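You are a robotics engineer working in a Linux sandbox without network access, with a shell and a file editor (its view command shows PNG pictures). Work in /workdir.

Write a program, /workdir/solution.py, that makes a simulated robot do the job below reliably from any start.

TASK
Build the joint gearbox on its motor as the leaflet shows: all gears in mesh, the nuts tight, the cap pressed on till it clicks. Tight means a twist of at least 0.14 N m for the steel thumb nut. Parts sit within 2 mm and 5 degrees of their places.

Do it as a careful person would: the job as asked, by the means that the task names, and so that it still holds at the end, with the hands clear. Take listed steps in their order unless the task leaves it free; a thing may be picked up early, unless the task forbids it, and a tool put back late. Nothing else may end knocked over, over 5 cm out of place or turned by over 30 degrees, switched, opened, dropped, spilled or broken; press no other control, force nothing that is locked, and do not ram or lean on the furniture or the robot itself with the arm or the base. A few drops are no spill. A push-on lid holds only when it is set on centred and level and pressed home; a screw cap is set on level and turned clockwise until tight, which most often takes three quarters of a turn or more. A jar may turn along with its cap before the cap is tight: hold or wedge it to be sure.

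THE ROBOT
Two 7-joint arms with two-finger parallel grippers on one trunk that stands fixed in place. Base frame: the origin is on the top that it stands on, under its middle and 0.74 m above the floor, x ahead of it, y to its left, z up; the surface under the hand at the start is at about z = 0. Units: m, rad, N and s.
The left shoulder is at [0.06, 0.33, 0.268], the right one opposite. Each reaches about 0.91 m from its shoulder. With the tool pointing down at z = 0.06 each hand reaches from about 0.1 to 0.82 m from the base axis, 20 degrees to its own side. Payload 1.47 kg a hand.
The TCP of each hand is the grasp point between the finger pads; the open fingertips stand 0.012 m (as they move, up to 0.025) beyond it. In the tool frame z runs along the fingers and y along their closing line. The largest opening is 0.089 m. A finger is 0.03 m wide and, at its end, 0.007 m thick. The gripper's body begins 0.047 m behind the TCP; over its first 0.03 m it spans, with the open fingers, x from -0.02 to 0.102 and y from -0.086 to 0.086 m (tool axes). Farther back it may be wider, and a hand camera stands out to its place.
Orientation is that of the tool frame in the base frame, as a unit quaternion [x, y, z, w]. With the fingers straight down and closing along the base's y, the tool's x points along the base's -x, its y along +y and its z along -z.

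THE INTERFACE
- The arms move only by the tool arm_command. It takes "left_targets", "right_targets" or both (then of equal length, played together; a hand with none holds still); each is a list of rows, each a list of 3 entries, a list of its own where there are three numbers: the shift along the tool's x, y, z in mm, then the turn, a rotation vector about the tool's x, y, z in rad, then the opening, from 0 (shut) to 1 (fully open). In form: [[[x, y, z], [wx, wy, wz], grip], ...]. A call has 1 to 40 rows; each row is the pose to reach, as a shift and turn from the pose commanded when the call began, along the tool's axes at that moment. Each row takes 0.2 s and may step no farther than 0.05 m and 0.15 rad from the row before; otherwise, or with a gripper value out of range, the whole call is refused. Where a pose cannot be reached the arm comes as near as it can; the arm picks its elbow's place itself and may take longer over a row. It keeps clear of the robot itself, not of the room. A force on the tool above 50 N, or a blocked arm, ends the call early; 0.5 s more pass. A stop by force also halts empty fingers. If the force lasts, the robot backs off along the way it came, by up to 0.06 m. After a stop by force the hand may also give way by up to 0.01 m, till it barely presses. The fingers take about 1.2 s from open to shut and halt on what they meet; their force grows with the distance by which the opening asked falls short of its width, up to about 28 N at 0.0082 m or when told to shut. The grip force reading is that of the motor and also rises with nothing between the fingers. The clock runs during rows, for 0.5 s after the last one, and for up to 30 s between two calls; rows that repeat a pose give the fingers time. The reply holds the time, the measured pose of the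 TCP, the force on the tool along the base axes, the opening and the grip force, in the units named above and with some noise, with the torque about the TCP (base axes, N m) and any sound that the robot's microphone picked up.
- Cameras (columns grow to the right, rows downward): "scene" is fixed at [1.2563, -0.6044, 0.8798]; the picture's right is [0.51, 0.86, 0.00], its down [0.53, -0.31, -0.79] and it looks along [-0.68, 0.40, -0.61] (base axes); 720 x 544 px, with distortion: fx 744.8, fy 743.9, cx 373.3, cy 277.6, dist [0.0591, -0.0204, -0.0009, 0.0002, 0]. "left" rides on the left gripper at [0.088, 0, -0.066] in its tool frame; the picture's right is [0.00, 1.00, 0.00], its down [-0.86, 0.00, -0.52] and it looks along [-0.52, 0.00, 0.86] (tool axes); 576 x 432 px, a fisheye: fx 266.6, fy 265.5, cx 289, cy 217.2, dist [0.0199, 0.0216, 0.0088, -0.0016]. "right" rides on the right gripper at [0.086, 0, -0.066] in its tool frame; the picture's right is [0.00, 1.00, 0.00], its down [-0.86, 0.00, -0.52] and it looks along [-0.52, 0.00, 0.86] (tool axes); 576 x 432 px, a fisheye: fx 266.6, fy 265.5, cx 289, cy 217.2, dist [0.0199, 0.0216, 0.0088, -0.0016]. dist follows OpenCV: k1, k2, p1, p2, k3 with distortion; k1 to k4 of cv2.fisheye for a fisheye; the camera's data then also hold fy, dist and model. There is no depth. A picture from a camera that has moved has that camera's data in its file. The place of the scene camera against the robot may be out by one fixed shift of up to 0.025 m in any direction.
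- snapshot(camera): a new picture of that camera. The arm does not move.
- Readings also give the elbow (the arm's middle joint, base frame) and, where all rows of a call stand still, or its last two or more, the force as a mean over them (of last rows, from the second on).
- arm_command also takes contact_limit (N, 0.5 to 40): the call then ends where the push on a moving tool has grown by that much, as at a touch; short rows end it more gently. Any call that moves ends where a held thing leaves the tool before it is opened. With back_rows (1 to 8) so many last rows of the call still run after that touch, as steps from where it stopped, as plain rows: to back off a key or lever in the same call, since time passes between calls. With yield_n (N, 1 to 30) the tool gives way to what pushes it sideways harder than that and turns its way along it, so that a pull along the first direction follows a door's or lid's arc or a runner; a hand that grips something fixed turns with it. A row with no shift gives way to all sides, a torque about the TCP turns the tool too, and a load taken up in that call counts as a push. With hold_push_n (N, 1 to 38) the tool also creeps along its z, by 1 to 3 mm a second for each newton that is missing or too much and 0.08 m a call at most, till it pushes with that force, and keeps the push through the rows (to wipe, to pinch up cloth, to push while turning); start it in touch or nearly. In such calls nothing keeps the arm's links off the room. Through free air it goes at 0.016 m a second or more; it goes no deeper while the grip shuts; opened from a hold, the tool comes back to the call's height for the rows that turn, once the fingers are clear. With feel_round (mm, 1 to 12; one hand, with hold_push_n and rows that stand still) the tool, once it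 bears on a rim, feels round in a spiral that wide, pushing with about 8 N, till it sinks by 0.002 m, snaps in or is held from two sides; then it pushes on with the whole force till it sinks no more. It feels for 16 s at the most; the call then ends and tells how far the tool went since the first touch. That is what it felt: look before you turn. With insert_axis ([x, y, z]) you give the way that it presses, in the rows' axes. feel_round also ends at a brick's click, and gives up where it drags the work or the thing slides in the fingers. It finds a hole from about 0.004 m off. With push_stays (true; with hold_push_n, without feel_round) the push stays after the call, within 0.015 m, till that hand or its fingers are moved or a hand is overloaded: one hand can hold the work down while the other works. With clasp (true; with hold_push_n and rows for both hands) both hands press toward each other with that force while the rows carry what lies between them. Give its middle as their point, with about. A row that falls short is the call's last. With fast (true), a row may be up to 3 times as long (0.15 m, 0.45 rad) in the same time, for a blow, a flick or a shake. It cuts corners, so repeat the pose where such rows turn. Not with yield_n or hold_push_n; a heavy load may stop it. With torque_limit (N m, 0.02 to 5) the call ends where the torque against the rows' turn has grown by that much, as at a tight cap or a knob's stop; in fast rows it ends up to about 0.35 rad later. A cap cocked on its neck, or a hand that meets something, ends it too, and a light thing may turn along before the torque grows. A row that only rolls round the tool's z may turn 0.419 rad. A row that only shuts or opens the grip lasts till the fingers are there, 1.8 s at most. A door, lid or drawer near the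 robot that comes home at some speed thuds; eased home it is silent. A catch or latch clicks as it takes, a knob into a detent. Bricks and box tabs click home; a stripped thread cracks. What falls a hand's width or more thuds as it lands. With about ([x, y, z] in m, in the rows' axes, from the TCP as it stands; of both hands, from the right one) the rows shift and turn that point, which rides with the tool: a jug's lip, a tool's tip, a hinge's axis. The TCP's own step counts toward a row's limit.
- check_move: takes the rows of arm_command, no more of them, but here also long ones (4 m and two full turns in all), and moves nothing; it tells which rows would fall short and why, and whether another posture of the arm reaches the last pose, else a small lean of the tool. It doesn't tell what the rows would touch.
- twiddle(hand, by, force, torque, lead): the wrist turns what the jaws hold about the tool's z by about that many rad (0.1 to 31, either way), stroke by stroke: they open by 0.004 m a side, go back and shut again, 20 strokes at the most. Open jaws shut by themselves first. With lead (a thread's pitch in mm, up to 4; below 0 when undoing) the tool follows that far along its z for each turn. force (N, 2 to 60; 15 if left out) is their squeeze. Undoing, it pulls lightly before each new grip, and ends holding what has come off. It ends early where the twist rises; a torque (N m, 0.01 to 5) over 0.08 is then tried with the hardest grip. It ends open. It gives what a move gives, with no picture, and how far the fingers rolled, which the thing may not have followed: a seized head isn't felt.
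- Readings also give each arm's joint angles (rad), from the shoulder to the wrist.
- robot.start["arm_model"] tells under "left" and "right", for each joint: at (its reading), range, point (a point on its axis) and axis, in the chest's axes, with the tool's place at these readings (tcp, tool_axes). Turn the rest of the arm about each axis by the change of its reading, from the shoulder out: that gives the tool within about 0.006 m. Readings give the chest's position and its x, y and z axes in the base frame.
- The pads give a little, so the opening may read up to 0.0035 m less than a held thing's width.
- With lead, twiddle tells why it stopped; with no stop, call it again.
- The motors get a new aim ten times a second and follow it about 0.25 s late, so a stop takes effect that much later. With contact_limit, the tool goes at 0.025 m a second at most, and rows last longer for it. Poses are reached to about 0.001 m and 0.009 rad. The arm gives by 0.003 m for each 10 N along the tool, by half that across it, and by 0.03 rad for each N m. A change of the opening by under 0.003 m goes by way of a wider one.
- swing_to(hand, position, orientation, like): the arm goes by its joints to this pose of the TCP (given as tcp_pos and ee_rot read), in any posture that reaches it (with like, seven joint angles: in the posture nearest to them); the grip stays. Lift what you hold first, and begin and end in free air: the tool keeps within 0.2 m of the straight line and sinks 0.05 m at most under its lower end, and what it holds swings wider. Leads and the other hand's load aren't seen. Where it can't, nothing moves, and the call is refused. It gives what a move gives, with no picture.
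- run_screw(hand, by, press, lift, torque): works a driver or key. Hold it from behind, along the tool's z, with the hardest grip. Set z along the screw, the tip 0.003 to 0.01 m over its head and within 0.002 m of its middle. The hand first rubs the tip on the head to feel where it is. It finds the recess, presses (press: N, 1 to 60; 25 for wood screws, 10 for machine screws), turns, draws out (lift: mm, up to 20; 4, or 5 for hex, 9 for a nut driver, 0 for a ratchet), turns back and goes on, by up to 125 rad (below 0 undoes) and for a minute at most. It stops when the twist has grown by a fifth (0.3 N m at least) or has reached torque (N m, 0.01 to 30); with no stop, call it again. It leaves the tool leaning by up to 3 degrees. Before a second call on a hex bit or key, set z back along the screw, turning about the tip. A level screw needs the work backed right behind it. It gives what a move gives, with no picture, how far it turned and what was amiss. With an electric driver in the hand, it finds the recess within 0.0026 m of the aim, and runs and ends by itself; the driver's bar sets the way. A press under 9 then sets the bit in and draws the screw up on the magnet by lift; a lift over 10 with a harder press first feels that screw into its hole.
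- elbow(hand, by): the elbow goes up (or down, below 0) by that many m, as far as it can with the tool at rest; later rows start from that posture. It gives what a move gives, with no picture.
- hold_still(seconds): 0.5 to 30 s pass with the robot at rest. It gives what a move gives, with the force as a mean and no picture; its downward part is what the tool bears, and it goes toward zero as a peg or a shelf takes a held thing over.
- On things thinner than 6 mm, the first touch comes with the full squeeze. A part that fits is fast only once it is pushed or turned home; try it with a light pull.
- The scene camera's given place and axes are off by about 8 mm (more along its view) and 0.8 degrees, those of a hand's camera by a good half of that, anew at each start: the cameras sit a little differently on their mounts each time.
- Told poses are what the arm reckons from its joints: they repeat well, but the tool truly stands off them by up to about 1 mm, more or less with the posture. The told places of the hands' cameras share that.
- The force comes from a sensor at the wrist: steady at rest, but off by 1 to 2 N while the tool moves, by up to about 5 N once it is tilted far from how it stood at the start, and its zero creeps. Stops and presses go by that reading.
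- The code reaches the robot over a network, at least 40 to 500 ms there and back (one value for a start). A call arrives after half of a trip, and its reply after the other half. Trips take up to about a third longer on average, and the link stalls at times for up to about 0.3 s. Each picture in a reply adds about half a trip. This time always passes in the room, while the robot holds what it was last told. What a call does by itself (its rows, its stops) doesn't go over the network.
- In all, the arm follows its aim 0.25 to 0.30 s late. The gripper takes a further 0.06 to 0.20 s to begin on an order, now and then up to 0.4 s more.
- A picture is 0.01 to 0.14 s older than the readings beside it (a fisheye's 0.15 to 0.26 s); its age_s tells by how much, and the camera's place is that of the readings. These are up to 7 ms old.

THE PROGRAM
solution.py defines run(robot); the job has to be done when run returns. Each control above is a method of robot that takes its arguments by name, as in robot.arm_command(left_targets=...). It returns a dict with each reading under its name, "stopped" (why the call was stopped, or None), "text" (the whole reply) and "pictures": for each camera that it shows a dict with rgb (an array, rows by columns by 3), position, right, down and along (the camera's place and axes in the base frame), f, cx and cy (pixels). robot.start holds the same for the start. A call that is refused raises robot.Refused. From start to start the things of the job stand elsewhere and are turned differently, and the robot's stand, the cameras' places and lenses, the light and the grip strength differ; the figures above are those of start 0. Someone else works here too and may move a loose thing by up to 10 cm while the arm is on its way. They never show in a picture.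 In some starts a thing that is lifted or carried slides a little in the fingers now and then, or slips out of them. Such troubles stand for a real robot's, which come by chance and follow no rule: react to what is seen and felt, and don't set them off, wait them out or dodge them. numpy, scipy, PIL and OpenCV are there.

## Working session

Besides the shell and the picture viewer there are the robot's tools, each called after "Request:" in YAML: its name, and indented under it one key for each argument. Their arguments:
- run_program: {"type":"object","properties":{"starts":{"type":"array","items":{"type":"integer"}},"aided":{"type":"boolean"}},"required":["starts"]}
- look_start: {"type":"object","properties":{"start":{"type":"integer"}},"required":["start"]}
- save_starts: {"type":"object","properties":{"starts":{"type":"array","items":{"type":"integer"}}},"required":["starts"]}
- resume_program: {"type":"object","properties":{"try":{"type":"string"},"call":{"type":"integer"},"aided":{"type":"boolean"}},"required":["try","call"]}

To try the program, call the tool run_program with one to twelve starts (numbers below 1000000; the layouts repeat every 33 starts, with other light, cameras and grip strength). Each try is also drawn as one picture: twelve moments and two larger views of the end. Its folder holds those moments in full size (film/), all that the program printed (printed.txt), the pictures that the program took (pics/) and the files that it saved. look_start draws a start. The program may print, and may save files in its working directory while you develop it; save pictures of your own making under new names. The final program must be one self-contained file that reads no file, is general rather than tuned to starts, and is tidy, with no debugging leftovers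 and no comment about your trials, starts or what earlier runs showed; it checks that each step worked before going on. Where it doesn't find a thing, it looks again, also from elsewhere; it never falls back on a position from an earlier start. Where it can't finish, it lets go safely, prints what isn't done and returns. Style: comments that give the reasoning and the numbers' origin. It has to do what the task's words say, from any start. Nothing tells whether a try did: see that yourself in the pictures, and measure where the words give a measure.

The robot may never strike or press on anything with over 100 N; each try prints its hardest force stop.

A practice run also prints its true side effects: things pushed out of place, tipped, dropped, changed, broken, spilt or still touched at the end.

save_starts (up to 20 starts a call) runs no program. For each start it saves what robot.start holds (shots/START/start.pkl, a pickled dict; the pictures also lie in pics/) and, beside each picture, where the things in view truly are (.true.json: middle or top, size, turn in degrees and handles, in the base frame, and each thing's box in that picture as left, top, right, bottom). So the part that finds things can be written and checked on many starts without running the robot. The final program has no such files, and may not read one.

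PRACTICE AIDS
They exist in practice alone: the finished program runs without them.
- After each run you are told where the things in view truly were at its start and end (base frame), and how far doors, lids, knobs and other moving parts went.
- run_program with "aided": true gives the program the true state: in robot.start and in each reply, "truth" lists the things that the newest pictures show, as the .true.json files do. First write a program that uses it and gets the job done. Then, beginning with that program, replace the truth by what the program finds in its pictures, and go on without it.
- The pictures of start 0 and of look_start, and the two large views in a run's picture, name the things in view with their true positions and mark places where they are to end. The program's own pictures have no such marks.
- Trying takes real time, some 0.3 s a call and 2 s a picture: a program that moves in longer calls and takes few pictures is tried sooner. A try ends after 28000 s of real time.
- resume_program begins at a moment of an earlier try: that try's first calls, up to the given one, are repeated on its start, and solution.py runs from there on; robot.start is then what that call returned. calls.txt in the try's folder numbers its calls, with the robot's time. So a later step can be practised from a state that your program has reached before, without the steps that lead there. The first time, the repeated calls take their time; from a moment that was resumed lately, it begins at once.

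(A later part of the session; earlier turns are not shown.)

```bash
cd /workdir; cat src/40_hand.py src/30_arm.py
```

```text
# ============================================== Moving ==============================================

# Clearances for the arm's links, the hand and the fingers: on the way, and when working on a part.
TRAVEL_MARGINS, WORK_MARGINS = (0.02, 0.02, 0.02), (0.015, 0.006, 0.002)
JOINT_WEIGHTS = np.array([1.0, 1.0, 0.8, 0.8, 0.4, 0.4, 0.15])      # roughly what each joint sweeps
SWIVELS = (0.0, 0.6, -0.6, 1.2, -1.2)                               # values to try for joint 3


Reach = namedtuple("Reach", "hand cost index place axes posture")     # the posture is above the place
Hold = namedtuple("Hold", "kind place axes")                          # a part's pose in tool axes


class Hand:
    """One arm with its gripper and camera."""

    def __init__(self, robot, side, room):
        self.robot, self.side, self.room, self.arm = robot, side, room, Arm(side, robot.start)
        self.other = None
        self.read(robot.start)
        self.aim, self.jaws = (self.place, self.axes), self.width   # what was last commanded
        self.held = None        # a Hold
        self.motor = None       # the motor as this arm's own reckoning has it
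        self.sounds = ""
        view = View(robot.start["pictures"][side])
        self.mount = self.told_mount = np.r_[(view.place - self.place) @ view.axes, np.zeros(3)]

    # ---- Readings ----

    def read(self, reply):
        self.place = np.array(reply[self.side + "_tcp_pos"])
        self.axes = Rotation.from_quat(reply[self.side + "_ee_rot"]).as_matrix()
        self.q = np.array(reply[self.side + "_joint angles"])
        self.width = reply[self.side + "_grip_width"]

    def call(self, control, **arguments):
        try:
            reply = control(**arguments)
        except self.robot.Refused as refusal:
            raise Refusal(f"the robot refused a move: {refusal}") from refusal
        self.read(reply)
        self.sounds += str(reply.get("heard", ""))
        if self.held is not None and self.jaws == 0 and self.width < RING.width / 2:      # the thinnest hold
            part, self.held, self.aim = self.holding(), None, (self.place, self.axes)
            raise Slip(part)
        return reply

    def hold(self, part):
        self.held = Hold(part.kind, (part.place - self.place) @ self.axes, self.axes.T @ part.axes)

    def holding(self):
        return Part.at(self.held.kind, self.place + self.axes @ self.held.place, self.axes @ self.held.axes)

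    def shape(self, q=None, opening=None):
        """The spheres of the arm and of what it holds."""
        load = None
        if self.held is not None:
            kind, size = self.held.kind, max(self.held.kind.height / 2, 0.012)
            centres = max(kind.radius - size, 0) * heading(np.arange(8) * np.pi / 4) + UP * kind.height / 2
            load = np.c_[self.held.place + centres @ self.held.axes.T, [size] * 8]
        return self.arm.spheres(self.q if q is None else q, opening or max(self.width, self.jaws), load)

    def view(self, picture, own=True):
        """A picture of this hand's camera (or of the scene's), with the robot masked out of it."""
        view = View(picture)
        centres, radii, links = (np.concatenate([a[0] if a.ndim > 1 else a for a in pair])
                                 for pair in zip(self.shape(), self.other.shape()))
        keep = np.ones(len(radii), bool)
        if own:
            view.tcp = self.place
            view.mount(self.mount)
            keep[:len(self.shape()[1])] = self.shape()[2] < 6
            for corners in finger_boxes(self.width):
                view.known &= ~view.cover(self.place + corners @ self.axes.T)
        pole = np.vstack([spheres_along(*capsule) for capsule in POLE_CAPSULES])
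        view.hide_spheres(np.r_[centres[keep], pole[:, :3]], np.r_[radii[keep], pole[:, 3]] + 0.008)
        return view.read_colours()

    def look(self):
        """A fisheye's picture is up to 0.26 s old, so the arm rests before it."""
        self.call(self.robot.hold_still, seconds=0.5)
        return self.view(self.robot.snapshot(camera=self.side)["pictures"][self.side])

    # ---- Straight moves ----

    def rows(self, place, axes, step, rest):
        """Rows along a line from the commanded pose; 0.14 rad is just under a row's limit."""
        shift, spin = (place - self.aim[0]) @ self.aim[1], rotvec(self.aim[1].T @ axes)
        count = np.ceil(max(1, np.linalg.norm(shift) / step, np.linalg.norm(spin) / 0.14))
        count = int(min(count, 40 - rest))
        shares = np.minimum(np.arange(1, count + rest + 1) / count, 1)
        grip = float(np.clip(self.jaws / FULL_OPENING, 0, 1))
        return {self.side + "_targets": [[(shift * s / MM).tolist(), (spin * s).tolist(), grip] for s in shares]}

    def move(self, place=None, axes=None, step=0.025, rest=0, **options):
        """One call along a line. Returns why it stopped early, or ""."""
        place = self.aim[0] if place is None else place
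        axes = self.aim[1] if axes is None else axes
        reply = self.call(self.robot.arm_command, **self.rows(place, axes, step, rest), **options)
        stopped = reply["stopped"] or ""
        # Stops, pushes and short rows move the commanded pose; the measured one then stands for it.
        self.aim = (place, axes) if not stopped and self.is_at(place, axes) else (self.place, self.axes)
        return stopped

    def is_at(self, place, axes):
        """Within what the arm is said to reach: about 1 mm and 0.009 rad."""
        return np.linalg.norm(self.place - place) < 1.6 * MM and np.linalg.norm(rotvec(self.axes.T @ axes)) < 0.014

    def go(self, place, axes=None, **options):
        """Moves along a line and makes sure that the hand arrives."""
        axes = self.aim[1] if axes is None else axes
        for _ in range(3):
            stopped = self.move(place, axes, **options)
            if self.is_at(place, axes):
                return
            if stopped:
                break
        raise Trouble(f"the {self.side} hand stopped {np.linalg.norm(self.place - place) / MM:.0f} mm short")

    def lower(self, place, axes, gap, limit):
        """Comes straight down to a pose, by feel over the last `gap`. The joints stick a little, so
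        what the hand misses by on the way down is taken off the aim. Returns how high it stopped."""
        self.go(place + UP * gap, axes)
        miss = (self.place - self.aim[0]) * [1, 1, 0]
        self.move(place - miss, self.aim[1] @ self.axes.T @ axes, step=0.002, contact_limit=limit)
        return self.place[2] - place[2]

    def wiggle(self, angle):
        """Turns the held part that far each way about its own axis and back, under a light push."""
        turns = angle * np.sin(np.linspace(0, 2 * np.pi, 25)[1:])
        self.call(self.robot.arm_command, hold_push_n=3, about=self.held.place.tolist(),
                  **{self.side + "_targets": [[[0, 0, 0], [0, 0, float(t)], 0.0] for t in turns]})
        self.aim = (self.place, self.axes)

    def can_go(self, place, axes):
        return "fall short" not in self.robot.check_move(**self.rows(place, axes, 0.025, 0))["text"]

    def grip(self, opening):
        self.jaws = opening
        self.move(rest=1)

    # ---- Planned moves ----

    def slack(self, q, work=False, but=None, opening=None):
        """For each posture and sphere, the clearance beyond its margin. On the way the table counts
        as high as the tallest part, for any that nobody has seen; at work only the known ones do,
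        `but` for the part or the motor that the fingers are meant to touch."""
        centres, radii, links = self.shape(q, opening)
        outer, inner = links >= 6, links <= 2
        gaps = self.room.distance(centres)
        if work:
            floor = np.where(links == 8, np.inf, centres[..., 2])
            gaps = np.min([gaps, floor, self.room.part_distance(centres, but)], 0)
            if but is self.room.motor:
                gaps[:, links == 8] = np.inf
        else:
            gaps = np.minimum(gaps, centres[..., 2] - PLANET.height)
        for capsule in ARM_ROOT:
            gaps = np.minimum(gaps, capsule_distance(centres - self.other.arm.shoulder, *capsule))
        own = sphere_distance(centres[:, outer], centres[:, inner], radii[inner])
        gaps[:, outer] = np.minimum(gaps[:, outer], own)
        margins = np.array(WORK_MARGINS if work else TRAVEL_MARGINS)[np.clip(links - 6, 0, 2)]
        return (gaps - radii - margins)[:, links >= 2]

    def reach(self, places, axes, rise=0.0, but=None, extra=0.0, opening=None):
        """The best of several tool poses, or None. The hand must be free to come straight down to
        it from `rise` above. Costs: the caller's `extra`, a swung elbow, a long way, a tight spot
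        and a wrist near its stop."""
        for swivels in (SWIVELS[:1], SWIVELS[1:]):
            index = np.tile(np.arange(len(places)), len(swivels))
            seed = self.arm.guess(places[index], np.repeat(swivels, len(places)))
            upper, good = self.arm.solve(places[index] + UP * rise, axes[index], seed)
            index, upper = index[good], upper[good]
            if not len(index):
                continue
            lower, good = self.arm.solve(places[index], axes[index], upper)
            slack = np.minimum(self.slack(lower, True, but, opening), self.slack(upper, True, None, opening)).min(1)
            cost = (np.broadcast_to(extra, len(places))[index] + np.abs(upper[:, 2])
                    + 0.5 * np.linalg.norm((upper - self.q) * JOINT_WEIGHTS, axis=1)
                    + 40 * np.maximum(0.015 - slack, 0) + np.maximum(np.abs(upper[:, 6]) - 2.5, 0))
            cost[~good | (slack < 0) | (np.abs(lower - upper).max(1) > 1.0)] = np.inf
            if np.isfinite(cost.min()):
                best = cost.argmin()
                return Reach(self, cost[best], index[best], places[index[best]], axes[index[best]], upper[best])
        return None

    def folded(self):
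        """Postures with the hand high and near its own shoulder, all round its front half."""
        grid = np.array(list(itertools.product(np.radians(np.arange(-120, 121, 15)), (0.28, 0.42), (0.34, 0.44))))
        places = self.arm.shoulder * [1, 1, 0] + heading(grid[:, 0]) * grid[:, 1:2] + UP * grid[:, 2:]
        q, good = self.arm.solve(places, pointing_down(grid[:, 0] + np.pi), self.arm.guess(places, 0.0))
        return q[good]

    def detours(self, ends):
        """Postures to pass through: the ends raised or with the elbow swung, and the folded ones."""
        found = [self.folded()]
        for q, far in (ends, ends[::-1]):
            place, axes = self.arm.tool(q)
            grid = np.array(list(itertools.product((0.0, 0.03, 0.07, 0.13, 0.22), (0.0, 0.5, 1.0))))
            seed = np.tile(q, (len(grid), 1))
            seed[:, 0], seed[:, 2] = q[0] + 0.8 * grid[:, 1] * q[2], q[2] * (1 - grid[:, 1])
            raised, good = self.arm.solve(place + UP * grid[:, :1], np.repeat(axes, len(grid), 0), seed)
            found += [raised[good], np.c_[raised[good, :6], np.full(good.sum(), far[6])]]
        return np.unique(np.vstack(found).round(2), axis=0)

    def route(self, goal, mind_other):
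        """A chain of postures from here to `goal`, with free straight joint moves between them."""
        theirs, their_radii, _ = self.other.shape()

        def slack(q):
            result = self.slack(q)
            if mind_other:
                centres, radii, links = self.shape(q)
                result = np.minimum(result, (sphere_distance(centres, theirs[0], their_radii) - radii - 0.02)[:, links >= 2])
            return result

        # Where an end is already tight, each sphere must only come no nearer than it is there.
        ends = np.array([self.q, goal])
        least = np.minimum(slack(ends).min(0) - 0.002, 0)
        if (slack(between(*ends)) >= least).all():
            return ends
        nodes = self.detours(ends)
        nodes = np.vstack([ends, nodes[(slack(nodes) >= least).all(1)]])
        cost = 0.3 + np.linalg.norm((nodes[:, None] - nodes) * JOINT_WEIGHTS, axis=-1)
        free = set()
        for _ in range(300):
            lengths, before = dijkstra(cost, indices=1, return_predecessors=True)
            if np.isinf(lengths[0]):
                break
            chain = [0]
            while chain[-1] != 1:
                chain.append(before[chain[-1]])
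            for a, b in zip(chain, chain[1:]):
                if (a, b) not in free and not (slack(between(nodes[a], nodes[b])) >= least).all():
                    cost[a, b] = cost[b, a] = np.inf
                    break
                free.add((a, b))
            else:
                return nodes[chain]
        raise Trouble(f"no free way was found for the {self.side} arm")

    def follow(self, chain):
        """Swings along the chain in pieces short enough that the robot takes them as they are."""
        for a, b in zip(chain, chain[1:]):
            pieces = int(np.ceil(max(np.abs(b - a)[:4].max() / 0.9, 0.01)))
            for q in np.linspace(a, b, pieces + 1)[1:]:
                (place,), (axes,) = self.arm.tool(q)
                reply = self.call(self.robot.swing_to, hand=self.side, position=place.tolist(),
                                  orientation=Rotation.from_matrix(axes).as_quat().tolist(), like=q.tolist())
                self.aim = (place, axes) if self.is_at(place, axes) else (self.place, self.axes)
                if reply["stopped"] or np.linalg.norm(self.place - place) > 0.01:
                    raise Trouble(f"the {self.side} arm did not finish a swing: {reply['stopped']}")

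    def travel(self, goal):
        """Goes to a posture, after the other arm has made way if it must."""
        chain = self.route(goal, mind_other=False)
        swept = np.vstack([between(a, b)[::3] for a, b in zip(chain, chain[1:])] + [goal])
        centres, radii, links = self.shape(swept)
        keep = (links >= 3) & (radii > 0.015)
        self.other.make_way(centres[:, keep].reshape(-1, 3), np.tile(radii[keep], len(swept)))
        for rise in (0.04, 0.08):
            try:
                return self.follow(self.route(goal, mind_other=True))
            except Refusal:     # the robot wants more free air round a swing than this plan does
                self.move(self.place + UP * rise)
        return self.follow(self.route(goal, mind_other=True))

    def make_way(self, centres, radii):
        """Folds the arm away from these spheres. The robot steers an elbow off the other arm from
        about 0.1 m on, which would spoil the planned postures."""
        options = np.vstack([self.q, self.folded()])
        mine, my_radii, links = self.shape(options)
        gaps = np.array([sphere_distance(one, centres, radii) for one in mine]) - my_radii
        gaps = np.stack([gaps[:, links == link].min(1) for link in range(3, 9)], 1)
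        if gaps[0].min() > 0.1:
            return
        cost = 100 * (np.maximum(0.2 - gaps, 0) ** 2).sum(1) + np.linalg.norm((options - self.q) * JOINT_WEIGHTS, axis=1) / 10
        cost[1:][self.slack(options[1:]).min(1) < 0] = np.inf
        for best in np.argsort(cost)[:8]:
            if cost[best] > cost[0] - 0.2:
                return
            try:
                chain = self.route(options[best], mind_other=True)
            except Trouble:
                continue
            return self.follow(chain)


def between(a, b):
    """Postures along a straight joint move, so close that no sphere jumps more than about 25 mm."""
    return np.linspace(a, b, 2 + int(np.linalg.norm((b - a) * JOINT_WEIGHTS) / 0.03))


# ================================== The arms and the room round them ==================================

# The left arm as capsules (link, end, end, radius), seen from its shoulder with all joints at zero;
# the right arm is its mirror image. Sizes were matched to the arms' outlines in scene pictures.
ARM_CAPSULES = [
    (0, (0, 0, -.268), (0, 0, -.268), .068), (0, (0, 0, -.22), (0, 0, -.10), .050),
    (1, (0, 0, -.06), (0, .01, 0), .050),
    (2, (0, -.075, 0), (0, -.07, .08), .048), (2, (0, -.04, .12), (0, 0, .15), .047),
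    (3, (0, 0, .20), (.0525, -.025, .293), .045), (3, (.0525, .02, .293), (.0525, .02, .293), .045),
    (4, (.0525, .075, .293), (-.025, .07, .37), .046), (4, (-.025, .035, .40), (-.025, 0, .43), .045),
    (5, (-.025, 0, .48), (-.025, .055, .58), .042), (5, (-.025, .055, .635), (-.025, .055, .635), .040),
    (6, (-.025, -.005, .635), (-.101, 0, .635), .043), (6, (-.101, 0, .68), (-.101, 0, .72), .040)]
# What an arm fills however it folds away, seen from its shoulder: its column and its turning shoulder.
ARM_ROOT = [((0, 0, -.268), (0, 0, -.26), .068), ((0, 0, -.22), (0, 0, 0), .050), ((0, 0, 0), (0, 0, .08), .123)]
# The hand in tool axes: flange, body, motor box, camera stalk, camera, knuckles.
HAND_CAPSULES = [
    ((0, 0, -.15), (0, 0, -.12), .040), ((0, -.02, -.085), (0, .02, -.085), .036),
    ((-.042, 0, -.105), (-.042, 0, -.085), .024), ((.05, 0, -.105), (.07, 0, -.087), .012),
    ((.088, 0, -.07), (.088, 0, -.07), .022), ((0, -.045, -.06), (0, .045, -.06), .020)]
# The pole between the arms, in the base frame: foot, bracket, tube, head.
POLE_CAPSULES = [
    ((0, 0, 0), (0, 0, .035), .048), ((-.06, 0, .10), (.035, 0, .10), .028),
    ((0, 0, .10), (-.19, 0, .80), .022), ((-.17, -.05, .85), (-.17, .05, .85), .070)]


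def spheres_along(a, b, radius):
    """Rows of (x, y, z, radius) that fill a capsule."""
    count = 1 + int(np.ceil(np.linalg.norm(np.subtract(b, a)) / radius))
    return np.c_[np.linspace(a, b, count), np.full(count, radius)]


def finger_spheres(opening):
    """Both fingers in tool axes: small spheres round the blades, larger ones for their links."""
    half, tip, r = opening / 2, tip_length(opening), FINGER_THICKNESS / 2
    edge = FINGER_HALF_WIDTH - r
    rows = [(x, half + r, tip - back, r) for x in (-edge, 0, edge) for back in (r, 0.012)]
    rows += [(x, half + 0.007, tip - back, 0.008) for x in (-0.008, 0.008) for back in (0.026, 0.041)]
    rows += [(0, half + 0.016, tip - 0.052, 0.016), (0, half / 2 + 0.042, tip - 0.072, 0.019)]
    rows = np.array(rows)
    return np.r_[rows, rows * [1, -1, 1, 1]]


def finger_boxes(opening):
    """Corners (tool axes) of boxes round what a hand's camera sees of it: blades, their thick
    roots, the links and the body. Matched to its pictures."""
    half, tip = opening / 2, tip_length(opening)
    boxes = [((-.016, .016), (half - .0008, half + .0075), (tip - .05, tip + .001)),
             ((-.016, .016), (half, half + .013), (tip - .05, tip - .012)),
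             ((-.016, .017), (half - .002, half + .023), (tip - .09, tip - .031)),
             ((-.016, .017), (half, .075), (-.07, tip - .046)), ((-.02, .03), (0, .075), (-.08, -.036))]
    corners = [np.array(list(itertools.product(*box))) for box in boxes]
    return corners + [box * [1, -1, 1] for box in corners]


class Arm:
    """Kinematics and shape of one arm. The methods take many postures at once, one to a row."""

    def __init__(self, side, start):
        model, chest = start["arm_model"][side], np.array(start["chest position"])
        points, axes = np.array(model["point"]) + chest, unit(np.array(model["axis"]))
        tcp, tool = np.array(model["tcp"]) + chest, np.array(model["tool_axes"]).T
        for j in reversed(range(7)):        # undo each joint's reading: this gives the zero posture
            back = turn(-model["at"][j] * axes[j])
            points[j + 1:] = (points[j + 1:] - points[j]) @ back.T + points[j]
            axes[j + 1:] = axes[j + 1:] @ back.T
            tcp, tool = back @ (tcp - points[j]) + points[j], back @ tool
        self.points, self.axes, self.zero_tcp, self.zero_tool = points, axes, tcp, turn(rotvec(tool))
        self.shoulder, self.limits = points[0], np.array(model["range"])
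        mirror = [1, 1 if side == "left" else -1, 1, 1]
        self.body = [(link, spheres_along(a, b, r) * mirror + np.r_[self.shoulder, 0])
                     for link, a, b, r in ARM_CAPSULES]
        self.hand = np.vstack([spheres_along(*capsule) for capsule in HAND_CAPSULES])

    def links(self, q):
        """How each of the eight links is turned and shifted from the zero posture."""
        turns, shifts = [np.tile(np.eye(3), (len(q), 1, 1))], [np.zeros((len(q), 3))]
        for j, (point, axis) in enumerate(zip(self.points, self.axes)):
            joint = turn(q[:, j:j + 1] * axis)
            shifts.append(shifts[-1] + np.einsum("nij,nj->ni", turns[-1], point - joint @ point))
            turns.append(turns[-1] @ joint)
        return turns, shifts

    def tool(self, q):
        turns, shifts = self.links(np.atleast_2d(q))
        return turns[7] @ self.zero_tcp + shifts[7], turns[7] @ self.zero_tool

    def spheres(self, q, opening, load=None):
        """Centres, radii and link numbers of the arm's spheres; 8 marks fingers and `load`."""
        turns, shifts = self.links(np.atleast_2d(q))
        ends = finger_spheres(opening) if load is None else np.r_[finger_spheres(opening), load]
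        groups = self.body + [(link, np.c_[s[:, :3] @ self.zero_tool.T + self.zero_tcp, s[:, 3]])
                              for link, s in ((7, self.hand), (8, ends))]
        centres = [s[:, :3] @ turns[min(link, 7)].transpose(0, 2, 1) + shifts[min(link, 7)][:, None]
                   for link, s in groups]
        return (np.concatenate(centres, 1), np.concatenate([s[:, 3] for _, s in groups]),
                np.concatenate([np.full(len(s), link) for link, s in groups]))

    def guess(self, places, swivel):
        """Elbow-up postures that face the places, to start `solve` from."""
        q = np.tile([0.0, 0.4, 0.0, 1.9, 0.0, 0.9, 0.0], (len(places), 1))
        q[:, 0] = bearing(places - self.shoulder) * self.axes[0, 2] - 0.8 * swivel
        q[:, 2] = swivel
        return q

    def solve(self, places, axes, seed):
        """Postures for the tool poses, and which are valid. Joint 3 stays as in the seed: that
        fixes the elbow, the arm's one spare freedom."""
        q, free = np.array(seed, float), [0, 1, 3, 4, 5, 6]
        for _ in range(30):
            turns, shifts = self.links(q)
            tcp, tool = turns[7] @ self.zero_tcp + shifts[7], turns[7] @ self.zero_tool
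            roll = np.einsum("nji,njk->nik", tool, axes)       # joint 7 alone takes up the roll
            q[:, 6] += self.axes[6, 2] * np.arctan2(roll[:, 1, 0] - roll[:, 0, 1], roll[:, 0, 0] + roll[:, 1, 1])
            miss = np.c_[places - tcp, 0.3 * np.cross(tool[:, :, 2], axes[:, :, 2])]
            if np.abs(miss).max() < 2e-5:
                break
            spin = np.stack([turns[j] @ self.axes[j] for j in free], -1)
            lever = np.stack([tcp - turns[j] @ self.points[j] - shifts[j] for j in free], -1)
            jacobian = np.concatenate([np.cross(spin, lever, axis=1), 0.3 * spin], 1)
            across = jacobian.transpose(0, 2, 1)
            step = np.linalg.solve(across @ jacobian + 2e-4 * np.eye(6), across @ miss[..., None])[..., 0]
            q[:, free] += step / np.maximum(1, np.abs(step).max(1, keepdims=True) / 0.5)
        q[:, 0::2] = wrap(q[:, 0::2])
        inside = ((q > self.limits[:, 0] + 0.12) & (q < self.limits[:, 1] - 0.12)).all(1)
        bent = q[:, 3] > 0.60       # the elbow is straight at 0.40; near there it can't follow a line
        return q, (np.abs(miss).max(1) < 5e-4) & inside & bent


class Room:
    """What the arms must stay clear of."""

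    def __init__(self):
        self.motor = None       # a Motor
        self.leaflet = None     # (middle of its lower edge, level direction in which it leans)
        self.wall = None        # (level direction toward it, its distance from the origin)
        self.doubt = 0.0        # how far these three may be off
        self.parts = []         # what lies loose on the table

    def distance(self, points):
        """From each point to the nearest of wall, leaflet, motor and pole."""
        z = points[..., 2]
        foot, back = self.leaflet
        along, behind = (points - foot) @ np.cross(UP, back), (points - foot) @ back
        face = (z * LEAFLET_RUN - behind * LEAFLET_HEIGHT) / np.hypot(LEAFLET_RUN, LEAFLET_HEIGHT)
        profile = np.max([face, z - LEAFLET_HEIGHT, -behind, behind - LEAFLET_RUN - 0.02], 0)
        square = np.abs((points - self.motor.middle) @ turn(UP * self.motor.square))[..., :2].max(-1)
        radial = apart(points, self.motor.middle)
        gaps = [self.wall[1] - points @ self.wall[0],
                outside(profile, np.abs(along) - LEAFLET_WIDTH / 2),
                outside(square - PLATE_HALF, z - PLATE_TOP),
                outside(radial - RIM_OUTER, z - TRAY_FLOOR - RING.height),
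                outside(radial - CARRIER.radius, z - NUT.home - NUT.height)]
        pole = [capsule_distance(points, *capsule) for capsule in POLE_CAPSULES]
        return np.minimum(np.min(gaps, 0) - self.doubt, np.min(pole, 0))

    def solids(self):
        """Corners of convex hulls round the motor's foot, its body and the leaflet, a little large."""
        foot, back = self.leaflet
        plate = (PLATE_HALF + 0.003) * np.sqrt(2) * heading(self.motor.square + np.pi / 4 + np.arange(4) * np.pi / 2)
        drum = (RIM_OUTER + 0.003) * heading(np.arange(12) * np.pi / 6)
        profile = [(-0.008, 0), (LEAFLET_RUN, LEAFLET_HEIGHT + 0.012), (LEAFLET_RUN + 0.05, 0)]
        sheet = [foot + run * back + z * UP + side * (LEAFLET_WIDTH / 2 + 0.008) * np.cross(UP, back)
                 for run, z in profile for side in (-1, 1)]
        return [self.motor.middle + np.r_[plate, plate + UP * PLATE_TOP],
                self.motor.middle + np.r_[drum, drum + UP * SHOULDER, drum * 0.7 + UP * 0.1], np.array(sheet)]

    def part_distance(self, points, but=None):
        """From each point to the nearest loose part, each taken as a drum."""
        gaps = [outside(apart(points, part.middle) - part.kind.radius,
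                        points[..., 2] - part.middle[2] - part.kind.height / 2)
                for part in self.parts if part is not but]
        return np.min(gaps + [np.ones(points.shape[:-1])], 0)


def outside(a, b):
    """Distance to a solid bounded in two crossed directions, from the distances beyond each bound."""
    return np.hypot(np.maximum(a, 0), np.maximum(b, 0)) + np.minimum(np.maximum(a, b), 0)


def capsule_distance(points, a, b, radius):
    offset, span = points - a, np.subtract(b, a)
    share = np.clip(offset @ span / (span @ span), 0, 1)
    return np.linalg.norm(offset - share[..., None] * span, axis=-1) - radius


def sphere_distance(points, centres, radii):
    """From each point to the nearest of these spheres."""
    squares = ((points ** 2).sum(-1)[..., None] + (centres ** 2).sum(-1)[..., None, :]
               - 2 * points @ np.swapaxes(centres, -1, -2))
    return (np.sqrt(np.maximum(squares, 0)) - radii).min(-1)
```

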